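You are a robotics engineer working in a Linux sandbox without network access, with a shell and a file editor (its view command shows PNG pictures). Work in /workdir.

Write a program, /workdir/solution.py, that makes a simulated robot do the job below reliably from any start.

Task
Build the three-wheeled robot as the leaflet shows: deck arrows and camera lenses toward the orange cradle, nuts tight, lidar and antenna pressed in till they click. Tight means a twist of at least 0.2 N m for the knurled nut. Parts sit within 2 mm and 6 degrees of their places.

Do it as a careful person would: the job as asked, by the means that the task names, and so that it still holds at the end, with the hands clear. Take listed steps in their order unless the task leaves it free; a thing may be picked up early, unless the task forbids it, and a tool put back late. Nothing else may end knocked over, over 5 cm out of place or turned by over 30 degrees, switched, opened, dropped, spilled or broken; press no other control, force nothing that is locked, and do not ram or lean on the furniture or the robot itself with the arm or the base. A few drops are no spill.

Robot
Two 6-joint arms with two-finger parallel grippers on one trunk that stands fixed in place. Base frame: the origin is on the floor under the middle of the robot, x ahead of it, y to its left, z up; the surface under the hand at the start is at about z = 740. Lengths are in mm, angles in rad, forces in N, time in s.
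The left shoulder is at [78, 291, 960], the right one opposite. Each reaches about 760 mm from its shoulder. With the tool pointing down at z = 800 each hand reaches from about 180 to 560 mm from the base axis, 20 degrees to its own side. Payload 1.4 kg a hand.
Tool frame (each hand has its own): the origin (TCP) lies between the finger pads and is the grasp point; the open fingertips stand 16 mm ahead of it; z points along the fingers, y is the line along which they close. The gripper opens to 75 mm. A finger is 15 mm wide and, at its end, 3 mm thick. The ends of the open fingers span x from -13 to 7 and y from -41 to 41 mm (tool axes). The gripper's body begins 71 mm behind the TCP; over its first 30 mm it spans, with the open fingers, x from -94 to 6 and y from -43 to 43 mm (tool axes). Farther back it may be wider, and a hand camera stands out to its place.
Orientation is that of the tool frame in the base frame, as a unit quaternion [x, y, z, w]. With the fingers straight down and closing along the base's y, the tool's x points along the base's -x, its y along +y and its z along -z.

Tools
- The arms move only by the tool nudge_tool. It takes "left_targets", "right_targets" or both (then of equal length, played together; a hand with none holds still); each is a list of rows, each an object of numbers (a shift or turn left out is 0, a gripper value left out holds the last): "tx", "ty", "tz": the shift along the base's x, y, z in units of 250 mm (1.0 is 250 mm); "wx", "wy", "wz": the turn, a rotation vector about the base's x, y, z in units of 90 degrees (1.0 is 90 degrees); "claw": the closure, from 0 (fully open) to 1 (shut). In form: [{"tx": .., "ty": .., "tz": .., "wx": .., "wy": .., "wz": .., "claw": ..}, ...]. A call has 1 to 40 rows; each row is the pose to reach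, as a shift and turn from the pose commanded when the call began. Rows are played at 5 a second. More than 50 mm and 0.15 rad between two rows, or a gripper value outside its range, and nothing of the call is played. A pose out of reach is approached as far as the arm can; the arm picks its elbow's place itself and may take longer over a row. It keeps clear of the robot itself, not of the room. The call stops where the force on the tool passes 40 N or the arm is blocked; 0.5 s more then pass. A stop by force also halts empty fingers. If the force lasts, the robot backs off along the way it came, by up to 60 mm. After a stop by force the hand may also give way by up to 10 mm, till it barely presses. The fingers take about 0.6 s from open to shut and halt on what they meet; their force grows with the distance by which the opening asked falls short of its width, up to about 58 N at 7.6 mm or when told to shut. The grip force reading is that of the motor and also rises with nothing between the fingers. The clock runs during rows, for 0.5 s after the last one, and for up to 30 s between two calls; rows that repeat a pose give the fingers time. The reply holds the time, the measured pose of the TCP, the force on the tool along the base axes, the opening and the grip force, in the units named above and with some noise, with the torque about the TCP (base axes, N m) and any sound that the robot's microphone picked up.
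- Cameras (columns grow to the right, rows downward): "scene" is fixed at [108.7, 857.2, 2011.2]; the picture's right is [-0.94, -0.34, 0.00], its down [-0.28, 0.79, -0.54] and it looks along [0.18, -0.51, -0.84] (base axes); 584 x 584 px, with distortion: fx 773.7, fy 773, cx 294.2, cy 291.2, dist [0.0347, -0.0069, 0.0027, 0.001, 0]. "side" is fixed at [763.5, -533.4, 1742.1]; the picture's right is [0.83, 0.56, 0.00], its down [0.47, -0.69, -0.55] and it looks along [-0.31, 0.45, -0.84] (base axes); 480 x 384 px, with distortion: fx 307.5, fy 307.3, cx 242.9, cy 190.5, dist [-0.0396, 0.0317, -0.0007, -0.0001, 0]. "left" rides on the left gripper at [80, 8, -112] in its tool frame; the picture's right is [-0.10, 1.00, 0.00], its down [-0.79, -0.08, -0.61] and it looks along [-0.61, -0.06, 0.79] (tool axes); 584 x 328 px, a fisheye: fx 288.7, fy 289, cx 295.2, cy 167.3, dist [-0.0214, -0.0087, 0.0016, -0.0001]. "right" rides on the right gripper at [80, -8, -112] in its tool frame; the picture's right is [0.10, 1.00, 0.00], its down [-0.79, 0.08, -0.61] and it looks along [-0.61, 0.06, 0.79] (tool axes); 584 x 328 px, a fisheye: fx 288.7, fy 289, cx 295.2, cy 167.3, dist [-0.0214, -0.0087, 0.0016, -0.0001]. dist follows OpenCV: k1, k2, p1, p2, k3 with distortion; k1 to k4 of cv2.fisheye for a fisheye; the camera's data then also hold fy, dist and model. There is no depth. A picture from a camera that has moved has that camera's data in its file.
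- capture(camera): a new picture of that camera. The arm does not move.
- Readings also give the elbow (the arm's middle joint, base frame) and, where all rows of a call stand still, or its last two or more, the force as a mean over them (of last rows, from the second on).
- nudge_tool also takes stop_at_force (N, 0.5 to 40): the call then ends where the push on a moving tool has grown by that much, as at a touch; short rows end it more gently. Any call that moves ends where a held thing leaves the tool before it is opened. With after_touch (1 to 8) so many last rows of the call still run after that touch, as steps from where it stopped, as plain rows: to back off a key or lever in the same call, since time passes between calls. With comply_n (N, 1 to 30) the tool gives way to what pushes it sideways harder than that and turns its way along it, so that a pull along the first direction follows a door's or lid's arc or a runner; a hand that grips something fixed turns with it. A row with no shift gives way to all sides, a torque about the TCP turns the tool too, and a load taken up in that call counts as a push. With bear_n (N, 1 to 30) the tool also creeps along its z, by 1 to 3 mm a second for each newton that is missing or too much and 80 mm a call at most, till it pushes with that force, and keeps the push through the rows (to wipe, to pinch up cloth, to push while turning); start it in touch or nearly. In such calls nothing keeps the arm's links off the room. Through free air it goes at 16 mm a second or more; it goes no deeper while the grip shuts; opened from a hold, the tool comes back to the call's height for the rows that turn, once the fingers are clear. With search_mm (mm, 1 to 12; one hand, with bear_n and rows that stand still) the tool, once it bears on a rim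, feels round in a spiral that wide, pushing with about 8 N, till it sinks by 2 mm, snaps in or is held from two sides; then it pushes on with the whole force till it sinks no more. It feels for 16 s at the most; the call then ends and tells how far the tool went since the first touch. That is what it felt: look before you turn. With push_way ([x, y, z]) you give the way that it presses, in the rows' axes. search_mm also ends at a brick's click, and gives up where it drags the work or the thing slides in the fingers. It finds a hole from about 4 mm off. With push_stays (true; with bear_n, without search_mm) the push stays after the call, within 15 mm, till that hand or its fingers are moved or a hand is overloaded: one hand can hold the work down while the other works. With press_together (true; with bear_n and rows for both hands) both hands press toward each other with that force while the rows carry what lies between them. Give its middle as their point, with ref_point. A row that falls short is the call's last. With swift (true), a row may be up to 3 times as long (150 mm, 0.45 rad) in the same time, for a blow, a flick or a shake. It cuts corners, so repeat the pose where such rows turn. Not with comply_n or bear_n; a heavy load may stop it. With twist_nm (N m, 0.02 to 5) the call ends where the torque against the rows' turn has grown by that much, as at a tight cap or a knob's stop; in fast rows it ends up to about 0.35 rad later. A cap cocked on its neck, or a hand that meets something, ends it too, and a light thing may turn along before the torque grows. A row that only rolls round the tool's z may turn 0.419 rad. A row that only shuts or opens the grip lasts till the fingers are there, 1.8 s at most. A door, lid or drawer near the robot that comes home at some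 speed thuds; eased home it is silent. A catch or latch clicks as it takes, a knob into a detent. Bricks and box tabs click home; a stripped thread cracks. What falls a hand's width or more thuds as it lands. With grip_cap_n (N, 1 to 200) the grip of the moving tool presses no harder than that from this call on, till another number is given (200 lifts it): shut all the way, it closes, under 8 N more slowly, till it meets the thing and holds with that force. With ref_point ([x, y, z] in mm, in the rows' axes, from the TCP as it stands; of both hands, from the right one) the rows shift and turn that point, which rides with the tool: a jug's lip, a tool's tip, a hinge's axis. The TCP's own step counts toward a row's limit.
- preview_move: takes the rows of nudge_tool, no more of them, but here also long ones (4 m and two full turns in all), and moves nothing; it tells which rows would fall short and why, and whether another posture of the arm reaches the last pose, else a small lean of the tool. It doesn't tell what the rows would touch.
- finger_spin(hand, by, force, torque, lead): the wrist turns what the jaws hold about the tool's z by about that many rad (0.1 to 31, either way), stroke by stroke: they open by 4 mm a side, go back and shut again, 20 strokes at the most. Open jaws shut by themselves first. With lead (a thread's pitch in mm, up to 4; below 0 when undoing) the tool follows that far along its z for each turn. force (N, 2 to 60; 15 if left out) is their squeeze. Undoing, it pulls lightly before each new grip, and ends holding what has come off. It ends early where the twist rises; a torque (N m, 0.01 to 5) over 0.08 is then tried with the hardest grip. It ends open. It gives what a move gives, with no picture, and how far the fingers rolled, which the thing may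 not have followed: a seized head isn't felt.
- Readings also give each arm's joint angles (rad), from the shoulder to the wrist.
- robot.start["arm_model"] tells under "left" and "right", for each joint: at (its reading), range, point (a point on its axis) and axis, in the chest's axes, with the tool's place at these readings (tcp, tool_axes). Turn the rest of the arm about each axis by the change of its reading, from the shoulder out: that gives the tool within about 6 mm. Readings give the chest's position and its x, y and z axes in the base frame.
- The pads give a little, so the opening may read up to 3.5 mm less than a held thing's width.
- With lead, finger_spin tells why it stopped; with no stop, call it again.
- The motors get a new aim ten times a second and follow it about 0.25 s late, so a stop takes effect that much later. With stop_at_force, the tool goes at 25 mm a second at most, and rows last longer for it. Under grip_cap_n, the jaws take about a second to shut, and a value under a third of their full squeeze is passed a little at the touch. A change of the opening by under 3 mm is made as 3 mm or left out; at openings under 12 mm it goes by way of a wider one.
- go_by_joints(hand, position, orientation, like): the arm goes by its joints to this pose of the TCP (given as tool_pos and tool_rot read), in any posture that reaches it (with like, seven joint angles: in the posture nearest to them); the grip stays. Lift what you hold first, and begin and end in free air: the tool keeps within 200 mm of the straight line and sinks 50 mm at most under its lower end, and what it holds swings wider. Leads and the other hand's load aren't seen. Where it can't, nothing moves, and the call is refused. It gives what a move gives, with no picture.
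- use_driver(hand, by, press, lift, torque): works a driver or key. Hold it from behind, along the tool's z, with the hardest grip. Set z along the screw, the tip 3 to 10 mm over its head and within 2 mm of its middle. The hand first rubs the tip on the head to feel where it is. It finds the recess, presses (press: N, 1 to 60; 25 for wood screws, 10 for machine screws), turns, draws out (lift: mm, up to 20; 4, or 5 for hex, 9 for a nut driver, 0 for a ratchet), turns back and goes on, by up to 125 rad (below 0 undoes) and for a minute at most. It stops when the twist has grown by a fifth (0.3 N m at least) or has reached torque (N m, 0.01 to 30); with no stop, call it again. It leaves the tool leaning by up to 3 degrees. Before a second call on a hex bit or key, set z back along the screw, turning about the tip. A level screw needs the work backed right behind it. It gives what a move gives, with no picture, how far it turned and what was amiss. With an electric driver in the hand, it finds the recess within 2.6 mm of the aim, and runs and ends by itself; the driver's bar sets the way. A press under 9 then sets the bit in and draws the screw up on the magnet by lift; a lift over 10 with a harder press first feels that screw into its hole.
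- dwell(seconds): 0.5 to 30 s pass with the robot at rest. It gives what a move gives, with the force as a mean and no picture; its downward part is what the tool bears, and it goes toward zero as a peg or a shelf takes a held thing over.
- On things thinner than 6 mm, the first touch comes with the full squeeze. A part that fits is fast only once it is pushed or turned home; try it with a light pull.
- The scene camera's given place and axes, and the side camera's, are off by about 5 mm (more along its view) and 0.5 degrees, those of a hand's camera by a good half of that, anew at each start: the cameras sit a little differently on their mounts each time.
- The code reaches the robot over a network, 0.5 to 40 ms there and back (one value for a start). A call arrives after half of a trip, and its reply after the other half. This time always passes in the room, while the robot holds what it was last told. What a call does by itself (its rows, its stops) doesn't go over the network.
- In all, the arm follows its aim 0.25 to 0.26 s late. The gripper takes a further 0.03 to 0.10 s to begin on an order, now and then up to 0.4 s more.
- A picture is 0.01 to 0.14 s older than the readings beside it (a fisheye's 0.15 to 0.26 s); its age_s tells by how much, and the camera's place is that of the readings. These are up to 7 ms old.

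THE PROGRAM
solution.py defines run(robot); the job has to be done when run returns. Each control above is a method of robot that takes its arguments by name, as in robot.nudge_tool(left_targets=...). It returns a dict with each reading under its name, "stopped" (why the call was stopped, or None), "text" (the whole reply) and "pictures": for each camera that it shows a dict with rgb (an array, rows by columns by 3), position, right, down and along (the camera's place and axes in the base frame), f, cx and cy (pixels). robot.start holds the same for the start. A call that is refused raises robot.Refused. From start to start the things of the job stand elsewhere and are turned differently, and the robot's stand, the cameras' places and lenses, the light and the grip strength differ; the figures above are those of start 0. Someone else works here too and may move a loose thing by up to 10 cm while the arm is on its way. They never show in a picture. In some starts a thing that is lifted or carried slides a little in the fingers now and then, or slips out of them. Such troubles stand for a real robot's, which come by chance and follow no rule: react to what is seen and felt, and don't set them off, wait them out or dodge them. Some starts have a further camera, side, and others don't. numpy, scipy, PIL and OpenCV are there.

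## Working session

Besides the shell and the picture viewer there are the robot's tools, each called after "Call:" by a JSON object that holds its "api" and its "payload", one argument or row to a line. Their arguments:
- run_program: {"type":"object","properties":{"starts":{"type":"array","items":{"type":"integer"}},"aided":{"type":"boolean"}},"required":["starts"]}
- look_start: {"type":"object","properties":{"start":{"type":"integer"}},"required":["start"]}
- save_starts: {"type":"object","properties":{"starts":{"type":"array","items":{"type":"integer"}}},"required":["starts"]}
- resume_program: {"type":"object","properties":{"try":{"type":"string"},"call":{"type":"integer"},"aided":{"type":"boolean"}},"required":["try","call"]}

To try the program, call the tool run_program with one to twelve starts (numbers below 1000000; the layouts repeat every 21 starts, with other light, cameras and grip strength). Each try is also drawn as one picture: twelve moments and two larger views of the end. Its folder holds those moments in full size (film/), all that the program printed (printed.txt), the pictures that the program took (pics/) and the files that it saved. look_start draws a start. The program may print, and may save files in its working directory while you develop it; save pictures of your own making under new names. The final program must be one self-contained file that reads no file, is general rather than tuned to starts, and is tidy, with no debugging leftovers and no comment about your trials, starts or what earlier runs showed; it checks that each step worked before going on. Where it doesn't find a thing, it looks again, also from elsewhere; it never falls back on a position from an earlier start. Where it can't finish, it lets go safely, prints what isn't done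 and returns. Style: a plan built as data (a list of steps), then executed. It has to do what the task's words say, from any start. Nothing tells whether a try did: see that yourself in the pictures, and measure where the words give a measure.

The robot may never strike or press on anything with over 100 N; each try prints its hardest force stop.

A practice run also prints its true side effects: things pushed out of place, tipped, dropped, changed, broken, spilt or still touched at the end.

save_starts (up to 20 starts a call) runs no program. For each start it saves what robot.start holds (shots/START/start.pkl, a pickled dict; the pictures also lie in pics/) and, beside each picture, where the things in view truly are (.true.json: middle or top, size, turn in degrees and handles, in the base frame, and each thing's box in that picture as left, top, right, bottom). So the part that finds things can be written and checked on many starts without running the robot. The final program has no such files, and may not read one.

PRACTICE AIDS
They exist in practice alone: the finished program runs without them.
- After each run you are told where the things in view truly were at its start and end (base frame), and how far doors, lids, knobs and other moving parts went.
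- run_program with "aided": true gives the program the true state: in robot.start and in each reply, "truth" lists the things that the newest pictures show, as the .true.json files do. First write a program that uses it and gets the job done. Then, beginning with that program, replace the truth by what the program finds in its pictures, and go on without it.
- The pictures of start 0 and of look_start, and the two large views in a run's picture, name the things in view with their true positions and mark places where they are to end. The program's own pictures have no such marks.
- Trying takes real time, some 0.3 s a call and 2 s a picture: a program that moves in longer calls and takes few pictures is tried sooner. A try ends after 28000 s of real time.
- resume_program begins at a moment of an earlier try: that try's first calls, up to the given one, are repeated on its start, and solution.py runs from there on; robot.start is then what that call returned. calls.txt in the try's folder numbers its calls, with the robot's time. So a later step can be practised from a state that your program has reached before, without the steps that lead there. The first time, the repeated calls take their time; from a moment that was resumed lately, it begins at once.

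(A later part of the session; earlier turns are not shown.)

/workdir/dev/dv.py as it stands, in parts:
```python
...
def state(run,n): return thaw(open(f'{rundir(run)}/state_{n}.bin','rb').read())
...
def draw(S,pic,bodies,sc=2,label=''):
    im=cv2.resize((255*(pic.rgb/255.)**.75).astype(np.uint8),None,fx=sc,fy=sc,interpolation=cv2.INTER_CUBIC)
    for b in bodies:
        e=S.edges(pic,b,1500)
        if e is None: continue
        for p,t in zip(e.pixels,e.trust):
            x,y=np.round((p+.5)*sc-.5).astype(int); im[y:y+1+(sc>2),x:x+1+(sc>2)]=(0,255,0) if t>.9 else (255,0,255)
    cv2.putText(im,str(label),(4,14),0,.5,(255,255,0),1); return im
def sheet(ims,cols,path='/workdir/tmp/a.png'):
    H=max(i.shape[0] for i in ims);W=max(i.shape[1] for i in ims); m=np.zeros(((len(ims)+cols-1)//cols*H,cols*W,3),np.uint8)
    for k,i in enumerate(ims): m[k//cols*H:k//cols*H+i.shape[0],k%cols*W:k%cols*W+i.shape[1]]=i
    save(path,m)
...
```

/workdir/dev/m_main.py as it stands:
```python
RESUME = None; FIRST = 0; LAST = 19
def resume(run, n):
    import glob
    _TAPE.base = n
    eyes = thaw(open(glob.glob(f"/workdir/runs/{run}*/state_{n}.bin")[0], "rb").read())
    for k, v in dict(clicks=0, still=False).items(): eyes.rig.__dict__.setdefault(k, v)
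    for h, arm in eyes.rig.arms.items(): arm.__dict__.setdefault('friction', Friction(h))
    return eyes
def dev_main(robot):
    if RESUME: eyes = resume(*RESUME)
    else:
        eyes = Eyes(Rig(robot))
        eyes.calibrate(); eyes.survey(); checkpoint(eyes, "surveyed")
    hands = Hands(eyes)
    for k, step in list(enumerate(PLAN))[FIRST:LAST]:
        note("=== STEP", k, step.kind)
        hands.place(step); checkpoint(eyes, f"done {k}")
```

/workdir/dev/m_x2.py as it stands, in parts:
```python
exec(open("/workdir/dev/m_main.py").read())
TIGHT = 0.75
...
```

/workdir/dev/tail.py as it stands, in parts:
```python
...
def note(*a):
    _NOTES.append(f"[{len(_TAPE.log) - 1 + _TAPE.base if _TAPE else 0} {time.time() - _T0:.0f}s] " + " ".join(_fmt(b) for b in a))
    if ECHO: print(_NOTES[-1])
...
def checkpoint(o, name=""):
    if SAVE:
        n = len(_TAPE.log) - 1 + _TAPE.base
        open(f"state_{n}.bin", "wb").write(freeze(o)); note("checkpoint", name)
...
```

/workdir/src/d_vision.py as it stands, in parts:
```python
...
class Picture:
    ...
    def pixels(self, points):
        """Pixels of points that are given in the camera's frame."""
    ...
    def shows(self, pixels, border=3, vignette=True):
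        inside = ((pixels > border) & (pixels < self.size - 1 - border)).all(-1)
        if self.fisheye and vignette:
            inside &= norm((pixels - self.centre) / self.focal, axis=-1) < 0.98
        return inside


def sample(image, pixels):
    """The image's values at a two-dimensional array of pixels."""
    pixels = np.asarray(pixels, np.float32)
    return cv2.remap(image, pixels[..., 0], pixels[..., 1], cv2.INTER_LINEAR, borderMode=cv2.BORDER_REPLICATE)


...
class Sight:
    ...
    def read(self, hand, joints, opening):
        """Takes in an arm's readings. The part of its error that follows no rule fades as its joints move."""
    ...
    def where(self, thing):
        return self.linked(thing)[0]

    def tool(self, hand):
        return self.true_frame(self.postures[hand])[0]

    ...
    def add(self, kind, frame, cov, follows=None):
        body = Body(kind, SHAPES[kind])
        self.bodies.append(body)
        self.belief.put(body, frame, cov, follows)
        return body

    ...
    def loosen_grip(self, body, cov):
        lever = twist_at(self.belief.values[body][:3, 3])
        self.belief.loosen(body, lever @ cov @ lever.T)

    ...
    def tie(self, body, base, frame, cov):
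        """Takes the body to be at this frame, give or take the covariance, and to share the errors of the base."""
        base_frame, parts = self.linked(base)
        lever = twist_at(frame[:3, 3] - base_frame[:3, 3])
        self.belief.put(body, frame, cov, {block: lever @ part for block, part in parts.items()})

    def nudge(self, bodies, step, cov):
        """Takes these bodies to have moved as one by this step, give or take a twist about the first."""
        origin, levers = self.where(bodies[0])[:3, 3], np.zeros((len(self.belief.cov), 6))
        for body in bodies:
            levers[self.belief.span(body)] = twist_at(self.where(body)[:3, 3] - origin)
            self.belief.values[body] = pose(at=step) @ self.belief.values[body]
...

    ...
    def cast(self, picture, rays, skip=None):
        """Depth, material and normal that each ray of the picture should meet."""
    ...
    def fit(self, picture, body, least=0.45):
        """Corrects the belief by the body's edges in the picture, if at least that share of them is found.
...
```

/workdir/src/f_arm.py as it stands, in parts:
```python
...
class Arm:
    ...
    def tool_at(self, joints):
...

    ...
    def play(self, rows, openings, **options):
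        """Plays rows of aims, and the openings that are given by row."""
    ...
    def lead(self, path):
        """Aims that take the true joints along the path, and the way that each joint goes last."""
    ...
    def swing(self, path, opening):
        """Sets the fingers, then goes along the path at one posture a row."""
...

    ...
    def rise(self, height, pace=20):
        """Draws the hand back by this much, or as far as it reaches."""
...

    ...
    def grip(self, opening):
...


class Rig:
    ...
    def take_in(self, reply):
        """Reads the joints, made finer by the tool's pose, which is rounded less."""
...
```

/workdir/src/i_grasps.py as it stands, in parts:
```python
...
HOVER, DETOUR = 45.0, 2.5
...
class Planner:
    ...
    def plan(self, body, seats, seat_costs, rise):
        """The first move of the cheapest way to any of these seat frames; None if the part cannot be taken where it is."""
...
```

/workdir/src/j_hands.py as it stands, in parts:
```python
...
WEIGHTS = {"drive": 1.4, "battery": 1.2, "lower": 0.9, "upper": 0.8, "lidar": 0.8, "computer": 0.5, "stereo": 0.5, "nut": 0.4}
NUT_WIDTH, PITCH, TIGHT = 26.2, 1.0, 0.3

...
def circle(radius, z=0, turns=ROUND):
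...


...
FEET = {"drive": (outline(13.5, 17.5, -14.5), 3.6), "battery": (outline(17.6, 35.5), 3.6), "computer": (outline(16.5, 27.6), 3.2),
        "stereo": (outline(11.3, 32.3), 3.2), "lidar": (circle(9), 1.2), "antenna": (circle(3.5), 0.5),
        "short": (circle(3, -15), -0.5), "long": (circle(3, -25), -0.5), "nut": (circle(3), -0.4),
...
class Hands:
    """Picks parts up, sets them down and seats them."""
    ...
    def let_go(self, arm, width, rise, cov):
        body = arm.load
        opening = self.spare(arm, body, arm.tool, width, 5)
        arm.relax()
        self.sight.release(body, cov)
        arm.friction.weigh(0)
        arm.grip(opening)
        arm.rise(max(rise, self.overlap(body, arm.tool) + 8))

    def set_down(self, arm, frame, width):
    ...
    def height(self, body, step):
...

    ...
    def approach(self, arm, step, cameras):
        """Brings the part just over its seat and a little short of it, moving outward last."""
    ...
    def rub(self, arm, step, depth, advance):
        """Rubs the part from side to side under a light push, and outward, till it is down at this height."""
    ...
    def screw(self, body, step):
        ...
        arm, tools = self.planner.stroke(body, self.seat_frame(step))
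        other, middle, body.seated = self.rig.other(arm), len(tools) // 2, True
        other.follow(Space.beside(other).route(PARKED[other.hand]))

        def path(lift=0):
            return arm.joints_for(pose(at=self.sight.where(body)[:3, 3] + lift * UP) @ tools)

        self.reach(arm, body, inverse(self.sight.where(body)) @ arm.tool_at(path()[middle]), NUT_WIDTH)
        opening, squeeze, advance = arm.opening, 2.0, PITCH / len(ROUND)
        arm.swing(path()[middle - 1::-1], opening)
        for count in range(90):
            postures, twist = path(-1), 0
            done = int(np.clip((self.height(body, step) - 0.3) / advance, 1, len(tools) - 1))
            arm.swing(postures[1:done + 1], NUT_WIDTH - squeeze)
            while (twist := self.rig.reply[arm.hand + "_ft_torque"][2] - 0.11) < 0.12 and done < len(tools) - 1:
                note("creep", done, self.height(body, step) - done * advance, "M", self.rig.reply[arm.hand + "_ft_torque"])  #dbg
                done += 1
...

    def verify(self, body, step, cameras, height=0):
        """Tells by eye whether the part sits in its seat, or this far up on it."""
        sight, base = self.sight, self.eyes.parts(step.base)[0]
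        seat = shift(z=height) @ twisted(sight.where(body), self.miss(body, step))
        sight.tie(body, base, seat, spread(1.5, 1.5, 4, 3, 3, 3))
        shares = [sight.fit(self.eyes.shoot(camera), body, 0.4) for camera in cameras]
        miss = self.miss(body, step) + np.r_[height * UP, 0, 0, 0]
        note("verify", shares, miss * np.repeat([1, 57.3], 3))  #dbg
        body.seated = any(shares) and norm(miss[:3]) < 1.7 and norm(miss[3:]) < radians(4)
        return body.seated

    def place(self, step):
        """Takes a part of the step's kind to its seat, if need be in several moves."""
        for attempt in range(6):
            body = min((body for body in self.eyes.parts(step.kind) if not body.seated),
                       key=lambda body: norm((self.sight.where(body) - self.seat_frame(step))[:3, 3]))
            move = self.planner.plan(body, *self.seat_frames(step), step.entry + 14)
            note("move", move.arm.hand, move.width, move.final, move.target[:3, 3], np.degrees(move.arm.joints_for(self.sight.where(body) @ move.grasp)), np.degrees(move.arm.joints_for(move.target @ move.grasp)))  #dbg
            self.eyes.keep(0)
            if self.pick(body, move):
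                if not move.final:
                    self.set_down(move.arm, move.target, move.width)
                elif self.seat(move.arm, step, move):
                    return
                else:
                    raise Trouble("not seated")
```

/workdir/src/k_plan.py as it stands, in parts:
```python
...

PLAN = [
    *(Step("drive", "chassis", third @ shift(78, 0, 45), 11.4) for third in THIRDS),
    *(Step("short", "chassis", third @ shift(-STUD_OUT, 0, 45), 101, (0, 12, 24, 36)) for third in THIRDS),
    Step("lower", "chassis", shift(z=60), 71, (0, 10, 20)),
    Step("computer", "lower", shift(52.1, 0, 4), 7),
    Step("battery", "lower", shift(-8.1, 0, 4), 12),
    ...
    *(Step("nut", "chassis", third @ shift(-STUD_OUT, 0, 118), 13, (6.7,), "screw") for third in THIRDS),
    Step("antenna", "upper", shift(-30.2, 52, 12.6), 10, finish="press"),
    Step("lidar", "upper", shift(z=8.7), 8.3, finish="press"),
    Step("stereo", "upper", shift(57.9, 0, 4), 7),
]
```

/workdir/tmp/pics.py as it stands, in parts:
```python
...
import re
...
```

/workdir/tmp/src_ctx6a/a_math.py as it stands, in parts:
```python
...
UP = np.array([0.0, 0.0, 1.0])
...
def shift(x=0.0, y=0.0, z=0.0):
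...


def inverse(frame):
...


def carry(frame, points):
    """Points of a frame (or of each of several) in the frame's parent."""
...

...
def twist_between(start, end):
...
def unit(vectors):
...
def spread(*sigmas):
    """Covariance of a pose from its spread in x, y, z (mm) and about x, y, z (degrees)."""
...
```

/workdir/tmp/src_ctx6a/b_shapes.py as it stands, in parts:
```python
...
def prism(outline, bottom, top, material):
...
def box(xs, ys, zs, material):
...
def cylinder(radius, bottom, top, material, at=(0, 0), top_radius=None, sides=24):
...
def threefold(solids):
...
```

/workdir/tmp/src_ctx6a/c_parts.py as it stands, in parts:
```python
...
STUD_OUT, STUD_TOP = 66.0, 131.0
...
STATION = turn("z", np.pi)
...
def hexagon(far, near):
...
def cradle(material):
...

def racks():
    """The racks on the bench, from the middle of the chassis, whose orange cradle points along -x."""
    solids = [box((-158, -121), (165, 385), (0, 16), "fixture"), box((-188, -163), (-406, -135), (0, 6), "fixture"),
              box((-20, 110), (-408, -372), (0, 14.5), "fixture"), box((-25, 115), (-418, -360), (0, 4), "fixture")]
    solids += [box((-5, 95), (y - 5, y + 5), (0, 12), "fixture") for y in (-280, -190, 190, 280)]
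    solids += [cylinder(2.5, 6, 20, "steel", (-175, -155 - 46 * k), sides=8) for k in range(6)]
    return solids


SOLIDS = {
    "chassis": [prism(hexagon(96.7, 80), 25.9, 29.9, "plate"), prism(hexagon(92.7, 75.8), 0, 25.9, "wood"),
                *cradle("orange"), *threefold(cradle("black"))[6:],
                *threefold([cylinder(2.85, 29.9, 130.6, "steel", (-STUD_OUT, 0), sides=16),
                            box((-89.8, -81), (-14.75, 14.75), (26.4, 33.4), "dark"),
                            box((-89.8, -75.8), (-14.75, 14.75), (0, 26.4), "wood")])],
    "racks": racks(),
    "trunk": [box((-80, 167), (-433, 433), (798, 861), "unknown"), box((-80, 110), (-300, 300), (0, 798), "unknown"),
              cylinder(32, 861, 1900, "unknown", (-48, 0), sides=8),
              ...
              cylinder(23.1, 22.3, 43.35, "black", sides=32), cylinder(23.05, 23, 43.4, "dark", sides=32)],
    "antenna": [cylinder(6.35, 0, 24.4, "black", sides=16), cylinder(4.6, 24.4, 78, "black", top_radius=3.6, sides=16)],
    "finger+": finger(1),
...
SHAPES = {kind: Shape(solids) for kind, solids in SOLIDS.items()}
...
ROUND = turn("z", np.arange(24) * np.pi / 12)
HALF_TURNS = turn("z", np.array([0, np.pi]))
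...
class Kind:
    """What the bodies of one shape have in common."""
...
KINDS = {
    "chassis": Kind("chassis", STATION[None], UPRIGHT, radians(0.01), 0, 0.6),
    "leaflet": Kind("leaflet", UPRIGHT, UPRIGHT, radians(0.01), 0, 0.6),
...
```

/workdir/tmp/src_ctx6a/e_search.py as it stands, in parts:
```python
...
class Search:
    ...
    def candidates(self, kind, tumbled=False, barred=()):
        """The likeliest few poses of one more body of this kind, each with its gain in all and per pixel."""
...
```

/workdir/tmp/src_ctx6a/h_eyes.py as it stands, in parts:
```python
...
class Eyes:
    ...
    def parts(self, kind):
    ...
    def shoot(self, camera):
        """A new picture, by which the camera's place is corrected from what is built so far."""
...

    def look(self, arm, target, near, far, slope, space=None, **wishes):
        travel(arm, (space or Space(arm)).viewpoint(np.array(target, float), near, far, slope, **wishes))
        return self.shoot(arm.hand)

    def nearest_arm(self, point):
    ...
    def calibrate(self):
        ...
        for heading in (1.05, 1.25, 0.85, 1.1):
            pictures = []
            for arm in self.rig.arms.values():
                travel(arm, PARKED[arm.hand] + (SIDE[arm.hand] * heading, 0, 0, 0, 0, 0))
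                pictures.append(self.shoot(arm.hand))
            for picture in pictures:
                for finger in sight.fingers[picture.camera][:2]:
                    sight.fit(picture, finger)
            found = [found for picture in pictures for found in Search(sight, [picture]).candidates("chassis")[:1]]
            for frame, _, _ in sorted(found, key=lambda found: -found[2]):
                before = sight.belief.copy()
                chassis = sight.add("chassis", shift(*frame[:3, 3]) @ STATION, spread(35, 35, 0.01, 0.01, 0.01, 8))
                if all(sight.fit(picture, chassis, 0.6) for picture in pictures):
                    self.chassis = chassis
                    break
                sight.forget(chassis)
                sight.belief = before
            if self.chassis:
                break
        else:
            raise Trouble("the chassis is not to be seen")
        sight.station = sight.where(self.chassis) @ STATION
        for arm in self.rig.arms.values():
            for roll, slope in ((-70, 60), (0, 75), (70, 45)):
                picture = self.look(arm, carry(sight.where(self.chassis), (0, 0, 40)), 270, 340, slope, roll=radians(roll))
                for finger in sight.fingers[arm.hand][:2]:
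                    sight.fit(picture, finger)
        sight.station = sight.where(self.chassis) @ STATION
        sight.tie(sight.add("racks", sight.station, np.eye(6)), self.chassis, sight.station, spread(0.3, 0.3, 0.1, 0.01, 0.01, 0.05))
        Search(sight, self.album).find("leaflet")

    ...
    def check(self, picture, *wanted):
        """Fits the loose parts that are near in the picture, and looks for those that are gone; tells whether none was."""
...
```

```bash
cd /workdir; d=$(ls -d runs/024*); ls $d; grep -E "fit right (chassis|nut)" $d/notes.txt | sed 's/  */ /g' | sed -n 14,50p | cut -c1-170; python tmp/pics.py 024 1.3 2 350-361
```

```text
calls.txt
film
film.png
notes.txt
pics
printed.txt
solution.py
state_360.bin
tape.pkl
[86 65s] fit right nut 0.95 49 (5.19 1851.20) moved [ 0. 0.09 -0.29 -0.01 0.29 -0.06] sd [0.25 0.25 0.33 0.5 0.47 2.63]
[96 88s] fit right chassis 0.79 320 (3.50 20566.00) moved [ 1.33 -0.78 -1.23 -0.15 -0.08 -0.25] sd [1.89 1.44 0.91 0.23 0.3 0.18]
[96 88s] fit right nut 0.73 48 (4.55 2177.86) moved [-0.13 -0.27 -0.55 0.11 0.24 -1.29] sd [0.26 0.31 0.53 0.44 0.41 2.55]
[104 108s] fit right chassis 0.77 320 (3.57 20973.87) moved [ 0.75 -0.27 -0.65 -0.07 -0.06 -0.11] sd [1.83 1.38 0.85 0.22 0.29 0.18]
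[104 108s] fit right nut 0.71 53 (4.51 2137.97) moved [-0.02 -0.12 -0.09 0.09 0.15 -0.68] sd [0.22 0.3 0.55 0.39 0.38 2.43]
[112 129s] fit right chassis 0.77 320 (3.71 21164.51) moved [ 0.31 -0.44 -0.94 -0.1 0.06 -0.31] sd [1.82 1.36 0.86 0.22 0.29 0.18]
[112 129s] fit right nut 0.72 51 (4.46 2136.60) moved [-0.16 -0.11 0.03 0.06 0.14 -0.32] sd [0.2 0.3 0.56 0.37 0.37 2.38]
[120 147s] fit right chassis 0.77 320 (3.58 21714.84) moved [-0.69 0.03 -0.58 -0.04 0.14 -0.15] sd [1.8 1.34 0.85 0.22 0.29 0.18]
[120 147s] fit right nut 0.71 49 (4.44 2148.07) moved [-0.22 -0.06 0.08 -0. 0.09 -0.37] sd [0.2 0.29 0.55 0.35 0.35 2.36]
[135 169s] fit right chassis 0.59 320 (3.27 21529.63) moved [ 0.32 0.62 -0.01 0.06 0.03 -0.38] sd [1.77 1.33 0.83 0.21 0.28 0.18]
[135 169s] fit right nut 0.66 47 (4.60 2161.77) moved [-0.09 -0.25 -0.64 0.11 0.13 -0.65] sd [0.21 0.3 0.57 0.33 0.33 2.34]
[143 178s] fit right chassis 0.55 320 (3.20 22364.22) moved [-0.11 0.18 -0.12 -0.01 0.06 -0.23] sd [1.75 1.31 0.82 0.21 0.28 0.17]
[143 178s] fit right nut 0.63 47 (4.61 2180.78) moved [-0.07 -0.31 -0.38 0.14 0.13 -0.38] sd [0.21 0.3 0.57 0.31 0.32 2.32]
[151 186s] fit right chassis 0.51 320 (3.23 22426.90) moved [ 0.34 0.79 0.13 0.09 -0.02 -0.21] sd [1.74 1.3 0.81 0.21 0.28 0.17]
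[151 186s] fit right nut 0.64 50 (4.53 2193.83) moved [ 0.08 -0.41 0.1 0.06 0.11 -0.16] sd [0.22 0.32 0.58 0.3 0.31 2.32]
[159 194s] fit right chassis 0.51 320 (3.04 22251.76) moved [ 0.1 0.29 -0.18 0.02 0.04 -0.23] sd [1.73 1.29 0.81 0.21 0.28 0.17]
[159 194s] fit right nut 0.64 53 (4.59 2166.52) moved [ 0.03 -0.31 0.13 0.07 0.06 -0.3 ] sd [0.22 0.3 0.59 0.29 0.3 2.31]
[167 203s] fit right chassis 0.52 320 (3.11 22219.75) moved [-0.16 0.32 -0.25 0. 0.07 -0.21] sd [1.73 1.29 0.8 0.21 0.28 0.17]
[167 203s] fit right nut 0.65 49 (4.57 2176.79) moved [ 0.07 -0.33 0.55 0.05 0.05 -0.21] sd [0.21 0.31 0.58 0.29 0.3 2.31]
[175 212s] fit right chassis 0.53 320 (3.24 21873.76) moved [-0.09 0.14 -0.03 -0.02 0.06 -0.26] sd [1.73 1.29 0.8 0.21 0.27 0.17]
[175 212s] fit right nut 0.67 49 (4.56 2182.84) moved [-0.03 -0.26 0.07 0.06 0.07 -0.23] sd [0.21 0.3 0.57 0.28 0.29 2.31]
[183 220s] fit right chassis 0.54 320 (3.23 22690.94) moved [ 0.11 0.28 -0.11 0.02 0.04 -0.25] sd [1.71 1.28 0.8 0.21 0.27 0.17]
[183 221s] fit right nut 0.63 52 (4.56 2222.74) moved [-0.03 -0.27 0.32 0.03 0.05 -0.21] sd [0.22 0.32 0.57 0.27 0.28 2.3 ]
[191 229s] fit right chassis 0.56 320 (3.28 21967.90) moved [-0.17 0.38 -0.07 0.02 0.1 -0.32] sd [1.72 1.28 0.79 0.21 0.27 0.17]
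[191 229s] fit right nut 0.67 50 (4.53 2202.48) moved [ 0.03 -0.31 0.33 0.05 0.05 -0.29] sd [0.21 0.31 0.58 0.26 0.27 2.3 ]
[199 238s] fit right chassis 0.56 320 (3.16 22226.86) moved [ 0.04 0.35 -0.08 0.02 0.07 -0.34] sd [1.71 1.28 0.79 0.21 0.27 0.17]
[199 238s] fit right nut 0.66 52 (4.57 2198.37) moved [ 0. -0.27 0.27 0.02 0.01 -0.22] sd [0.2 0.3 0.59 0.26 0.27 2.29]
[207 248s] fit right chassis 0.53 320 (3.28 21726.27) moved [ 0.13 0.33 -0.12 0.02 0.04 -0.29] sd [1.72 1.28 0.79 0.2 0.27 0.17]
[207 248s] fit right nut 0.70 55 (4.54 2192.50) moved [-0.03 -0.24 0.28 -0.01 0.02 -0.12] sd [0.21 0.31 0.59 0.25 0.26 2.29]
[215 256s] fit right chassis 0.58 320 (3.00 22326.33) moved [-0.06 0.19 0.03 -0. 0.05 -0.25] sd [1.71 1.27 0.79 0.2 0.27 0.17]
[215 256s] fit right nut 0.65 53 (4.55 2181.81) moved [ 0.08 -0.32 0.04 0.04 0.05 -0.24] sd [0.2 0.31 0.57 0.25 0.26 2.29]
[223 265s] fit right chassis 0.55 320 (3.33 22240.93) moved [ 0.35 0.16 0.13 0.02 0.04 -0.37] sd [1.7 1.27 0.79 0.2 0.27 0.17]
[223 265s] fit right nut 0.68 49 (4.50 2225.12) moved [ 0.03 -0.24 0.44 0. 0.03 -0.03] sd [0.21 0.31 0.57 0.24 0.25 2.28]
[231 275s] fit right chassis 0.60 320 (3.39 22013.14) moved [ 0.19 0.04 -0.08 0. 0.08 -0.41] sd [1.7 1.27 0.79 0.2 0.27 0.17]
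[231 275s] fit right nut 0.66 49 (4.46 2217.41) moved [-0.08 -0.17 0.39 -0.01 0.01 -0.09] sd [0.2 0.3 0.57 0.24 0.25 2.28]
[239 284s] fit right chassis 0.60 320 (3.22 21769.32) moved [-0.03 -0.05 -0.2 -0.04 0.07 -0.27] sd [1.71 1.27 0.78 0.2 0.27 0.17]
[239 284s] fit right nut 0.66 47 (4.55 2184.22) moved [ 0.04 -0.25 0.08 0.03 0.03 -0.28] sd [0.2 0.3 0.57 0.23 0.24 2.28]
[353, 356, 359, 360]
```

View /workdir/tmp/a.png

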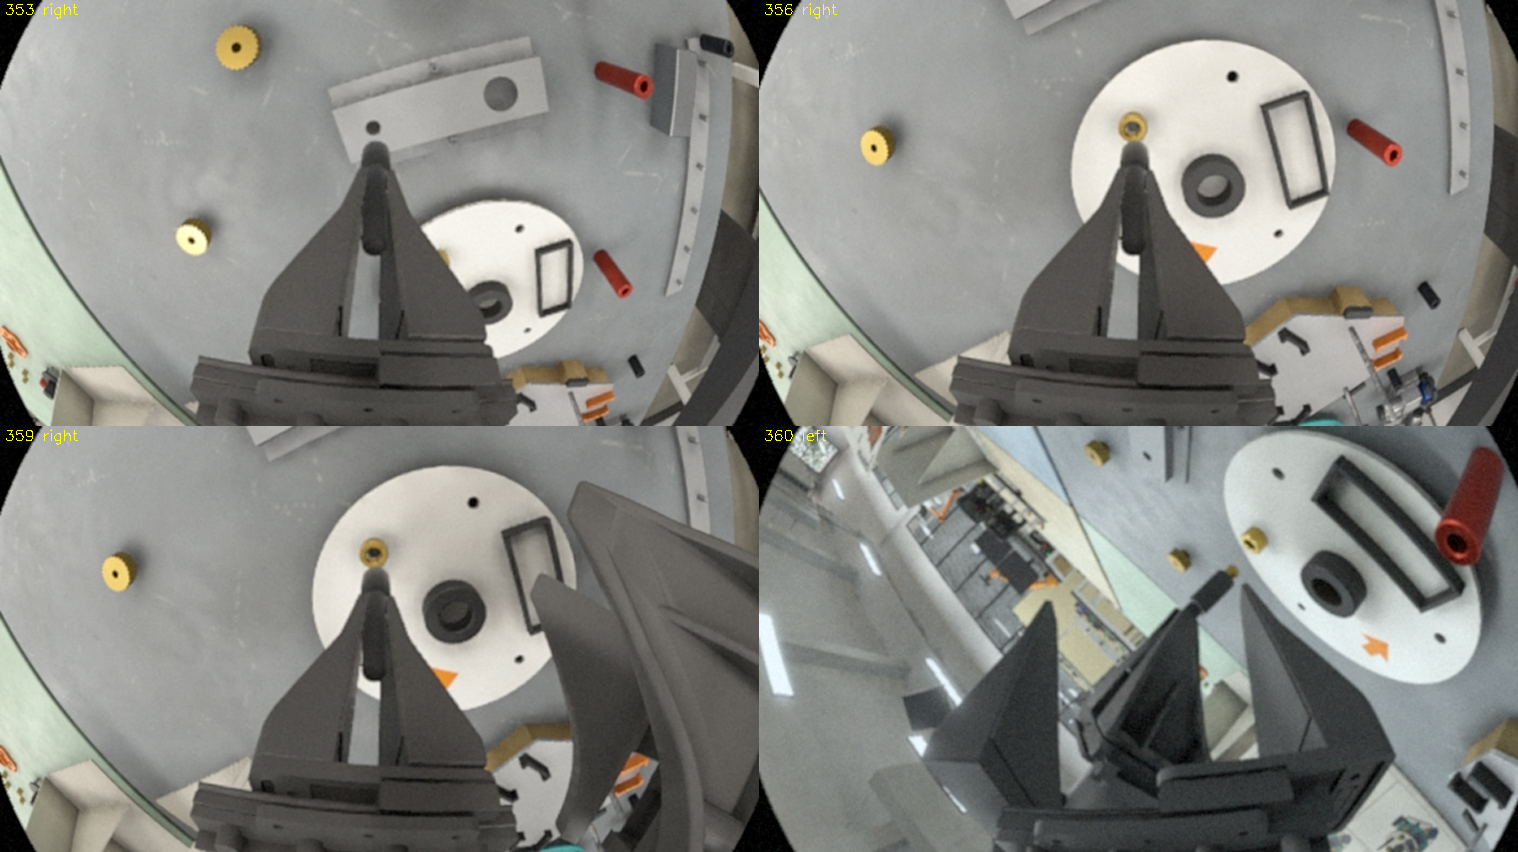

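```bash
cd /workdir; cat dev/dv.py | head -80; cat dev/tail.py; tail -12 runs/024*/notes.txt | cut -c1-200
```

```text
import sys,pickle,glob,json,time,os
sys.path.insert(0,'/workdir/dev')
for f in sorted(glob.glob('/workdir/src/*.py'))+['/workdir/dev/tail.py']: exec(compile(open(f).read(),f,'exec'))
from base import runlog,pics,load,things,save
ECHO=True; SAVE=False
def rundir(run):
    a=str(run).split('_'); return glob.glob(f'/workdir/runs/{int(a[0]):03d}_'+('start'+a[1] if len(a)>1 else '*'))[0]
def tape(run):
    L=pickle.load(open(rundir(run)+'/tape.pkl','rb'))
    for e in L:
        for p in e[2].get('pictures',{}).values(): p['rgb']=cv2.imdecode(np.frombuffer(p['rgb'],np.uint8),1)
    return L
def state(run,n): return thaw(open(f'{rundir(run)}/state_{n}.bin','rb').read())
class Replay:
    """feeds the recorded replies in order, whatever is asked"""
    class Refused(Exception): pass
    class End(BaseException): pass
    def __init__(s,L,i=0,stop=None): s.L=L; s.i=i; s.start=L[i][2]; s.stop=stop or len(L)-1
    def __getattr__(s,name):
        def call(**kw):
            if s.i>=s.stop: raise Replay.End()
            s.i+=1; e=s.L[s.i]
            assert e[0]==name and set(e[1])>={k for k in kw if 'targets' in k} and e[1].get('camera')==kw.get('camera'),(s.i,e[0],list(e[1]),name,list(kw))
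            return e[2]
        return call
def rd(S,r):
    for h in HANDS:
        q=np.array(r[h+'_joint angles']); s=SIDE[h]; q=np.array([s*q[0],q[1],q[3],q[4],s*(q[5]-np.pi/2),s*q[6]])
        S.read(h,q,r[h+'_gripper_width'])
def draw(S,pic,bodies,sc=2,label=''):
    im=cv2.resize((255*(pic.rgb/255.)**.75).astype(np.uint8),None,fx=sc,fy=sc,interpolation=cv2.INTER_CUBIC)
    for b in bodies:
        e=S.edges(pic,b,1500)
        if e is None: continue
        for p,t in zip(e.pixels,e.trust):
            x,y=np.round((p+.5)*sc-.5).astype(int); im[y:y+1+(sc>2),x:x+1+(sc>2)]=(0,255,0) if t>.9 else (255,0,255)
    cv2.putText(im,str(label),(4,14),0,.5,(255,255,0),1); return im
def sheet(ims,cols,path='/workdir/tmp/a.png'):
    H=max(i.shape[0] for i in ims);W=max(i.shape[1] for i in ims); m=np.zeros(((len(ims)+cols-1)//cols*H,cols*W,3),np.uint8)
    for k,i in enumerate(ims): m[k//cols*H:k//cols*H+i.shape[0],k%cols*W:k%cols*W+i.shape[1]]=i
    save(path,m)
def truthpose(t):
    n=t['name']; c=np.array(t['centre']); Y=turn('z',radians(t['yaw'])); P=pose(at=c)@Y
    if n=='drive unit': return 'drive',P@turn('y',-radians(min(t['tilt'],11.5)))@shift(6)
    if 'spacer' in n: return n.split()[0],P@turn('x',radians(t['tilt']))
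    if 'deck' in n: return n.split()[0],P@turn('z',-np.pi/2)@shift(z=-t['size'][2]/2)
    k={'robot battery':'battery','robot computer':'computer','stereo camera':'stereo','knurled nut':'nut'}[n]
    return k,P@turn('z',-np.pi/2)@shift(z=-t['size'][2]/2)
CENTRES={0:(425,-20),4:(475,-70),6:(475,30)}
def centre(lay):
    if lay%21 in CENTRES: return CENTRES[lay%21]
    c=[t['centre'] for t in things(lay%21) if t['name']=='upper deck'][0]; return c[0]-45,c[1]+235

def views(run):
    """yields (index, camera, picture data, last readings) and every reading in between via cb"""
    L=tape(run); return L
class Feed:
    """walks a tape: readings go into the rig, pictures are returned"""
    def __init__(s,run,rig=None,i=0):
        s.L=tape(run); s.i=i; s.start=s.L[0][2]; s.rig=rig or Rig(s); s.S=s.rig.sight
    def next(s):
        while s.i+1<len(s.L):
            s.i+=1; n,kw,r,_=s.L[s.i]
            if n=='capture': return s.S.take(kw['camera'],r['pictures'][kw['camera']])
            if 'refused' not in r: s.rig.take_in(r)
def last_state(run):
    return state(run,max(int(f.split('_')[-1][:-4]) for f in glob.glob(rundir(run)+'/state_*.bin')))
def start_of(run): return int(rundir(run).split('start')[-1])


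# ======================================================================== dev tail
import pickle, time, traceback, io, base64, zlib, os
np.set_printoptions(precision=2, suppress=True, linewidth=220)
_T0 = time.time(); _NOTES = []; _TAPE = None
def _fmt(a):
    if isinstance(a, (float, np.floating)): return f"{a:.2f}"
    if isinstance(a, (list, tuple)): return "(" + " ".join(_fmt(b) for b in a) + ")"
    return str(a)
def note(*a):
    _NOTES.append(f"[{len(_TAPE.log) - 1 + _TAPE.base if _TAPE else 0} {time.time() - _T0:.0f}s] " + " ".join(_fmt(b) for b in a))
    if ECHO: print(_NOTES[-1])
ECHO = False
class Tape:
    def __init__(s, robot):
        s._r = robot; s.start = robot.start; s.Refused = robot.Refused; s.base = 0
        s.log = [("start", {}, s.slim(robot.start), 0)]; s.spent = 0
    def slim(s, r):
        r = dict(r)
        if "pictures" in r:
            r["pictures"] = {c: {**p, "rgb": cv2.imencode(".png", np.asarray(p["rgb"]))[1].tobytes()} for c, p in r["pictures"].items()}
        return r
    def __getattr__(s, name):
        def call(**kw):
            t = time.time()
            try: r = getattr(s._r, name)(**kw)
            except s.Refused as e:
                s.log.append((name, kw, {"refused": str(e)}, time.time() - t)); note("REFUSED", name, e); raise
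            s.log.append((name, kw, s.slim(r), time.time() - t)); s.spent += time.time() - t
            return r
        return call
class _P(pickle.Pickler):
    def persistent_id(s, o):
        if isinstance(o, type) and globals().get(o.__name__) is o and o.__module__ == Trouble.__module__: return ("g", o.__name__)
        if isinstance(o, Shape):
            for k, v in SHAPES.items():
                if v is o: return ("s", k)
        if isinstance(o, Tape): return ("r", 0)
class _U(pickle.Unpickler):
    def persistent_load(s, i): return globals()[i[1]] if i[0] == "g" else SHAPES[i[1]] if i[0] == "s" else _TAPE
def freeze(o):
    f = io.BytesIO(); _P(f).dump(o); return zlib.compress(f.getvalue(), 1)
def thaw(b): return _U(io.BytesIO(zlib.decompress(b))).load()
def checkpoint(o, name=""):
    if SAVE:
        n = len(_TAPE.log) - 1 + _TAPE.base
        open(f"state_{n}.bin", "wb").write(freeze(o)); note("checkpoint", name)
SAVE = True
_final_run = globals().get("run")
def run(robot):
    global _TAPE
    _TAPE = Tape(robot)
    try: dev_main(_TAPE)
    except BaseException:
        note(traceback.format_exc()); print(traceback.format_exc()[-300:])
    finally:
        pickle.dump(_TAPE.log, open("tape.pkl", "wb")); open("notes.txt", "w").write("\n".join(_NOTES) + "\n")
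        print(f"calls {len(_TAPE.log) - 1} pics {sum(e[0] == 'capture' for e in _TAPE.log)} real {time.time() - _T0:.0f}s in calls {_TAPE.spent:.0f}s")
[345 404s]    fit right antenna 0.76 65 (3.78 895.63) moved [ 0.4  -0.12  0.24  0.06 -0.04 -0.27] sd [0.32 0.35 0.49 0.13 0.12 2.8 ]
[345 404s]    fit right stereo 0.71 69 (1.55 1968.72) moved [-0.07  0.11  0.22  0.02  0.06 -0.04] sd [0.25 0.28 0.34 0.22 0.38 0.2 ]
[345 404s]    fit right long 0.84 53 (3.61 493.12) moved [-0.08 -0.04 -0.09  0.29  0.17  0.9 ] sd [0.22 0.26 0.27 0.48 0.33 3.55]
[345 404s]    fit right long 0.82 59 (3.49 763.48) moved [-0.    0.08 -0.04  0.08  0.1   0.68] sd [0.14 0.16 0.23 0.23 0.24 3.33]
[345 404s]    fit right nut 0.85 39 (4.95 995.97) moved [ 0.04 -0.12 -0.2   0.14 -0.41  0.13] sd [0.27 0.27 0.44 0.63 0.64 3.61]
[348 407s] pick miss [ 0.21 -1.14 -0.18  0.13  0.06  0.03] above 37.00 opening 24.30
[350 408s] gripped 8.00 8.30 50.10
[353 411s]    fit right antenna 0.69 36 (4.05 1494.94) moved [-1.   -0.84  0.7  -0.33  0.5   0.12] sd [1.94 3.46 1.99 3.5  2.05 1.56]
[356 414s]    fit right chassis 0.59 72 (2.92 1095.60) moved [-0.96 -0.2   0.39  0.03  0.26 -0.12] sd [1.96 0.96 1.04 0.17 0.31 0.18]
[356 414s]    fit right antenna 0.63 36 (3.20 1500.84) moved [-0.03 -0.24  1.04  0.34 -0.27  0.2 ] sd [1.55 2.72 2.16 2.81 1.6  1.6 ]
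[360 420s]    fit left chassis 0.46 107 (1.93 1089.38) moved [-2.1   2.85 -1.33  0.62  0.38 -0.08] sd [1.43 1.78 1.3  0.37 0.25 0.21]
[360 423s] checkpoint 
```

```bash
cd /workdir; cat > tmp/an1.py <<'E'
exec(open('/workdir/dev/dv.py').read())
eyes=state(24,360); S=eyes.sight
b=eyes.parts('antenna')[0]; up=eyes.parts('upper')[0]
print(S.where(b), S.where(up)[:3,3])
pic=eyes.album[-1]; print(pic.camera)
print(S.fit(pic,up)); 
S.loosen_grip(b,spread(2,2,2,2,2,2)); print(S.fit(pic,b,0.3))
im=draw(S,pic,[b,up],8); F=S.where(b); C=inverse(S.where(pic))
for z in range(-12,1,2):
    for r in (-3,3):
        v=unit(np.cross(F[:3,2],F[:3,3]-S.where(pic)[:3,3]))
        p=pic.pixels(carry(C,carry(F,(0,0,z))+r*v)); x,y=np.round((p+.5)*8-.5).astype(int); im[y:y+2,x:x+2]=(255,0,0)
c=np.round(pic.pixels(carry(C,F[:3,3]))*8).astype(int)
a=im[c[1]-400:c[1]+400,c[0]-400:c[0]+400]
raw=cv2.resize((255*(pic.rgb/255.)**.75).astype(np.uint8),None,fx=8,fy=8,interpolation=cv2.INTER_CUBIC)[c[1]-400:c[1]+400,c[0]-400:c[0]+400]
sheet([a,raw],2)
E
OMP_NUM_THREADS=1 python tmp/an1.py
```

```text
[[   0.88    0.48   -0.01  498.43]
 [  -0.48    0.88   -0.01 -306.08]
 [   0.      0.02    1.    793.87]
 [   0.      0.      0.      1.  ]] [ 467.13 -256.81  750.9 ]
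left
[0 1s]    fit left upper 0.71 320 (1.84 24134.58) moved [ 2.74  0.85  1.51 -0.44 -0.07  0.57] sd [1.07 0.88 0.96 0.23 0.18 0.2 ]
0.7113130107766329
[0 1s]    fit left antenna 0.86 43 (3.22 895.75) moved [ 0.35  0.58 -3.22  0.14 -0.05  0.02] sd [2.69 2.71 2.71 2.08 2.03 2.56]
0.8611399143128088
```

View /workdir/tmp/a.png

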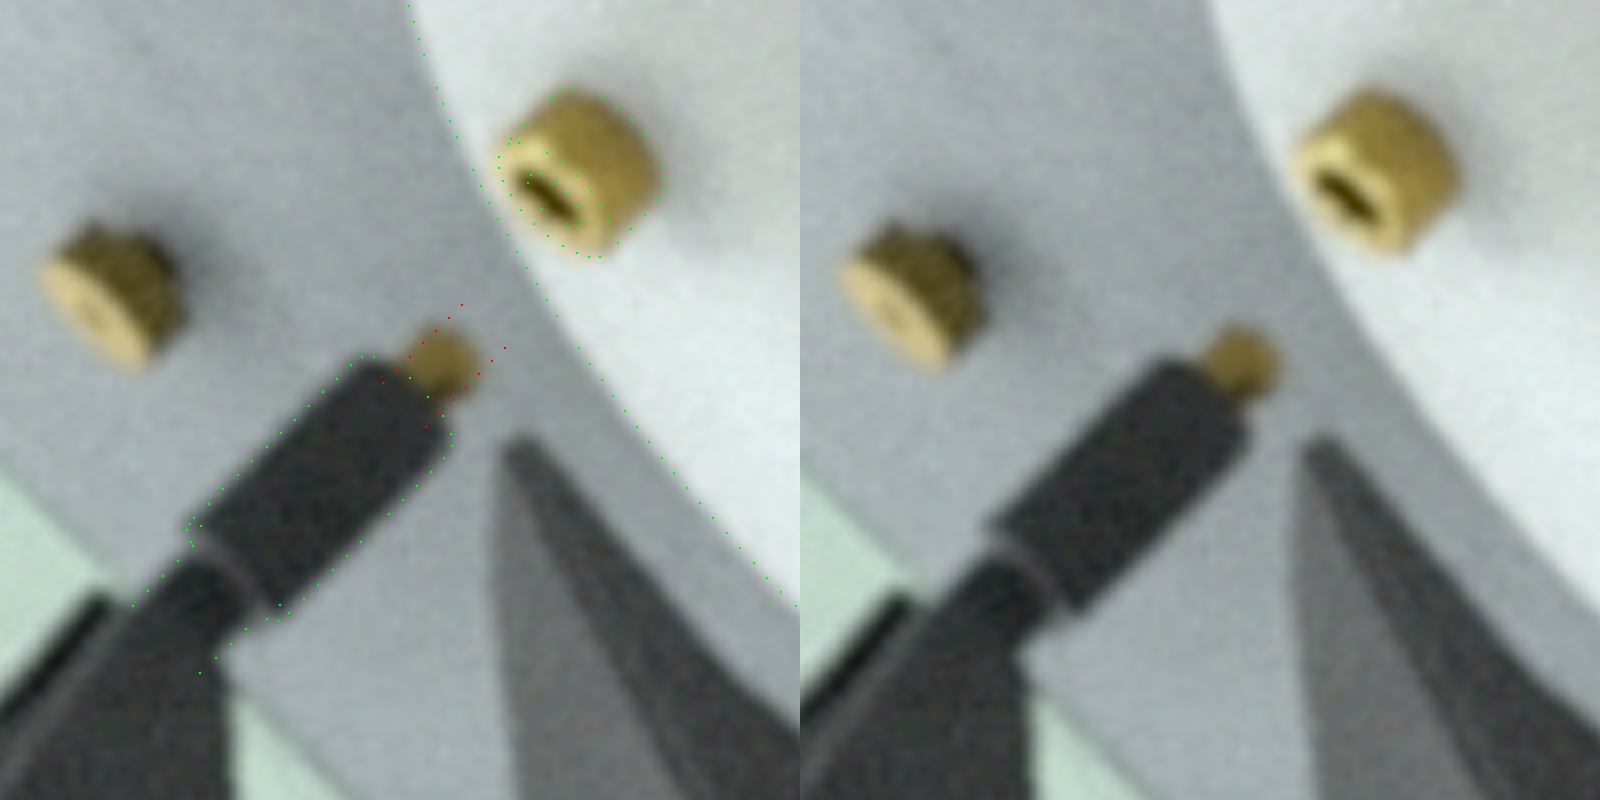

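```bash
cd /workdir; cp -r src tmp/src_ctx7a; python - <<'E'
import re
def sub(f,a,b,n=1):
    s=open(f).read(); assert s.count(a)>=1,(f,a); open(f,'w').write(s.replace(a,b) if n==0 else s.replace(a,b,n))
P='src/c_parts.py'
sub(P,'''def racks():
    """The racks on the bench, from the middle of the chassis, whose orange cradle points along -x."""
''','''def racks():
    """The racks on the bench, from the middle of the jig, in which the chassis' orange cradle points along -x."""
''')
sub(P,'''SOLIDS = {
    "chassis": [prism(hexagon(96.7, 80), 25.9, 29.9, "plate"), prism(hexagon(92.7, 75.8), 0, 25.9, "wood"),
                *cradle("orange"), *threefold(cradle("black"))[6:],
                *threefold([cylinder(2.85, 29.9, 130.6, "steel", (-STUD_OUT, 0), sides=16),
                            box((-89.8, -81), (-14.75, 14.75), (26.4, 33.4), "dark"),
                            box((-89.8, -75.8), (-14.75, 14.75), (0, 26.4), "wood")])],
    "racks": racks(),
''','''CHASSIS = [prism(hexagon(96.7, 80), 25.9, 29.9, "plate"), *cradle("orange"), *threefold(cradle("black"))[6:],
           *threefold([cylinder(2.85, 29.9, 130.6, "steel", (-STUD_OUT, 0), sides=16)])]
JIG = [prism(hexagon(92.7, 75.8), 0, 25.9, "wood"),
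       *threefold([box((-89.8, -81), (-14.75, 14.75), (26.4, 33.4), "dark"), box((-89.8, -75.8), (-14.75, 14.75), (0, 26.4), "wood")])]
SOLIDS = {
    "station": CHASSIS + JIG,
    "chassis": CHASSIS,
    "jig": JIG,
    "racks": racks(),
''')
sub(P,'''"antenna": [cylinder(6.35, 0, 24.4, "black", sides=16), cylinder(4.6, 24.4, 78, "black", top_radius=3.6, sides=16)],''',
'''"antenna": [cylinder(3.2, -8, 0, "brass", sides=12), cylinder(6.2, 0, 24.4, "black", sides=16),
                cylinder(4.6, 24.4, 78, "black", top_radius=3.6, sides=16)],''')
sub(P,'''"chassis": Kind("chassis", STATION[None]''','''"station": Kind("chassis in its jig", STATION[None]''')
H='src/h_eyes.py'
sub(H,'''.candidates("chassis")''','''.candidates("station")''')
sub(H,'''sight.add("chassis", shift''','''sight.add("station", shift''')
sub(H,'''        sight.tie(sight.add("racks", sight.station, np.eye(6)), self.chassis, sight.station, spread(0.3, 0.3, 0.1, 0.01, 0.01, 0.05))
''','''        self.chassis.kind, self.chassis.shape = "chassis", SHAPES["chassis"]
        for kind, frame in (("jig", sight.where(self.chassis)), ("racks", sight.station)):
            sight.tie(sight.add(kind, frame, np.eye(6)), self.chassis, frame, spread(0.3, 0.3, 0.1, 0.01, 0.01, 0.05))
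''')
sub(H,'''    def look(self, arm,''','''    def jostle(self, distance, degrees):
        """Allows for what is built having shifted and turned in the jig, in which it has some play."""
        built = [self.chassis, *(body for body in self.sight.bodies if body.seated)]
        self.sight.nudge(built, np.zeros(3), spread(distance, distance, 0.02, 0.02, 0.02, degrees))

    def look(self, arm,''')
s=open(H).read()
s+='''
    def face(self, body):
        """Tells the stereo camera's front from its back: only in front is there a lighter strip under a dark panel."""
        sight, evidence, ways = self.sight, 0, []
        patches = np.array([[(11.45, y, z) for y in np.linspace(-half, half, 9) for z in heights]
                            for half, heights in ((25, (3.5, 5.5, 7.5)), (12, (15, 18, 21)))])
        for _ in range(4):
            frame = sight.where(body)
            picture = self.look(self.nearest_arm(frame[:3, 3]), carry(frame, body.shape.middle), 200, 340, 40,
                                unlike=[frame[:3, 1]] * 3 + ways)
            if not self.check(picture, body):
                return False
            camera = inverse(sight.where(body)) @ sight.where(picture)
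            side = np.sign(camera[0, 3])
            points = carry(inverse(camera), patches * (side, 1, 1))
            pixels, depth = picture.pixels(points), norm(points, axis=2)
            seen = picture.shows(pixels) & (sight.cast(picture, unit(points).reshape(-1, 3))[0].reshape(depth.shape) > depth - 2)
            if seen.mean(1).min() > 0.4:
                strip, panel = (np.median(row[mask]) for row, mask in zip(sample(picture.tones, pixels)[..., 0], seen))
                evidence += side * np.clip(np.log(strip / panel) / 0.2 - 1, -1, 1) * abs(unit(camera[:3, 3])[0])
                note("face", side, np.log(strip / panel), evidence, camera[:3, 3])  #dbg
            if abs(evidence) > 0.45:
                break
            ways = [sight.where(picture)[:3, 2]]
        if evidence < 0:
            sight.belief.values[body] = sight.belief.values[body] @ HALF_TURNS[1]
        return True
'''
open(H,'w').write(s)
J='src/j_hands.py'
sub(J,'"antenna": (circle(3.5), 0.5)','"antenna": (circle(3.2, -8), 0.5)')
sub('src/k_plan.py','''shift(-30.2, 52, 12.6), 10, finish="press"),''','''shift(-30.2, 52, 12.6), 8, finish="press", catch=2.5),''')
sub('src/k_plan.py','''8.3, finish="press"),''','''8.3, finish="press", catch=3),''')
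s=open(J).read()
a=s.index('        opening, squeeze, advance = arm.opening, 2.0'); b=s.index('    def verify(')
s=s[:a]+'''        opening, squeeze, advance, idle, twists = arm.opening, 2.0, PITCH / len(ROUND), [], [0]

        def twist():
            return self.rig.reply[arm.hand + "_ft_torque"][2] - np.median(idle or [0.15])

        arm.swing(path()[middle - 1::-1], opening)
        for count in range(int(8 / advance / (len(tools) - 1)) + 10):
            postures = path(-1)
            done = int(np.clip((self.height(body, step) - 0.3) / advance, 1, 1 if twists[-1] > 0.1 else len(tools) - 1))
            arm.swing(postures[1:done + 1], NUT_WIDTH - squeeze)
            while twist() < 0.11 and done < len(tools) - 1:
                note("creep", done, self.height(body, step) - done * advance, "M", self.rig.reply[arm.hand + "_ft_torque"])  #dbg
                done += 1
                arm.play(arm.lead(postures[done:done + 1])[0], {}, swift=True)
            note("turned", count, done, twist(), "M", self.rig.reply[arm.hand + "_ft_torque"], "F", self.rig.reply[arm.hand + "_force"], arm.opening, self.rig.reply[arm.hand + "_gripper_force"], "lag", np.degrees(arm.aim - arm.reading), "off", twist_between(arm.tool_at(path()[done]), arm.tool)[:3] @ arm.tool[:3, :3])  #dbg
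            twists.append(twist())
            if twists[-1] < 0.11:
                idle.append(self.rig.reply[arm.hand + "_ft_torque"][2])
                self.sight.nudge([body], -done * advance * UP, spread(0.01, 0.01, 0.2, 0.01, 0.01, 0.01))
            else:
                squeeze += 1.5
            if min(twists[-2:]) > TIGHT or squeeze > 12:
                break
            arm.swing(path()[done - 1::-1], opening)
            if count % 3 == 2:
                self.eyes.jostle(0.2, 0.4)
                self.sight.fit(self.eyes.shoot(arm.hand), body, 0.4)
                note("height", self.height(body, step))  #dbg
        if globals().get("after_screw"): after_screw(arm, path, done, opening)  #dbg
        arm.swing(path()[done:done + 1], opening)
        arm.rise(HOVER)
        self.eyes.jostle(0.7, 1.5)
        return np.mean(sorted(twists)[-3:]) > TIGHT - 0.04 or min(twists[-2:]) > TIGHT

'''+s[b:]
s=s.replace("NUT_WIDTH, PITCH, TIGHT = 26.2, 1.0, 0.3","NUT_WIDTH, PITCH, TIGHT = 26.2, 1.0, 0.25")
s=s.replace('''        body = arm.load
        for attempt in range(4):
            self.approach(arm, step, cameras)
            if self.rub(arm, step, step.entry - step.catch, 0.6):
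                return
''','''        body = arm.load
        for attempt in range(4):
            self.approach(arm, step, cameras)
            caught = self.rub(arm, step, step.entry - step.catch, 0.6)
            self.eyes.jostle(0.3, 0.5)
            if caught:
                return
''')
s=s.replace('''            move = self.planner.plan(body,''','''            if step.kind == "stereo" and not self.eyes.face(body):
                continue
            move = self.planner.plan(body,''')
open(J,'w').write(s)
M='dev/m_main.py'
sub(M,"    return eyes\n","""    if not eyes.parts("jig"):
        S = eyes.sight; f = S.where(eyes.chassis); S.tie(S.add("jig", f, np.eye(6)), eyes.chassis, f, spread(0.3, 0.3, 0.1, 0.01, 0.01, 0.05))
    return eyes
""")
E
cat > dev/m_x3.py <<'E'
exec(open("/workdir/dev/m_main.py").read())
def after_screw(arm, path, done, opening):
    rig = arm.rig
    M = lambda: (rig.reply[arm.hand + "_ft_torque"][2], arm.opening, rig.reply[arm.hand + "_gripper_force"], np.degrees(arm.aim - arm.reading))
    for k in range(3):
        rig.take_in(rig.robot.dwell(seconds=1)); note("dwell", M())
    P = path()
    arm.swing(P[done - 1::-1], opening)
    arm.grip(0); note("regrip", M())
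    for u in np.arange(1, 9) / 6:
        arm.play(arm.lead([P[0] + u * (P[1] - P[0])])[0], {}); note("fwd", u * 15, M())
    arm.swing(P[2:4], opening)
    arm.grip(0); note("regrip", M())
    for u in np.arange(1, 13) / 6:
        arm.play(arm.lead([P[3] + u * (P[2] - P[3])])[0], {}); note("back", u * 15, M())
    arm.swing(P[done:done + 1], opening)
def dev_main(robot):
    eyes = resume("013", 41); hands = Hands(eyes); rig = eyes.rig
    for k in (17, 16, 18, 13):
        note("=== STEP", k)
        try: hands.place(PLAN[k])
        except Trouble as t:
            note("TROUBLE", t)
            for arm in rig.arms.values():
                if arm.load: hands.let_go(arm, arm.opening, 50, spread(2, 2, 2, 3, 3, 3))
        checkpoint(eyes)
E
python dev/build.py dev/m_x3.py
```

```text
built 2380 lines
```

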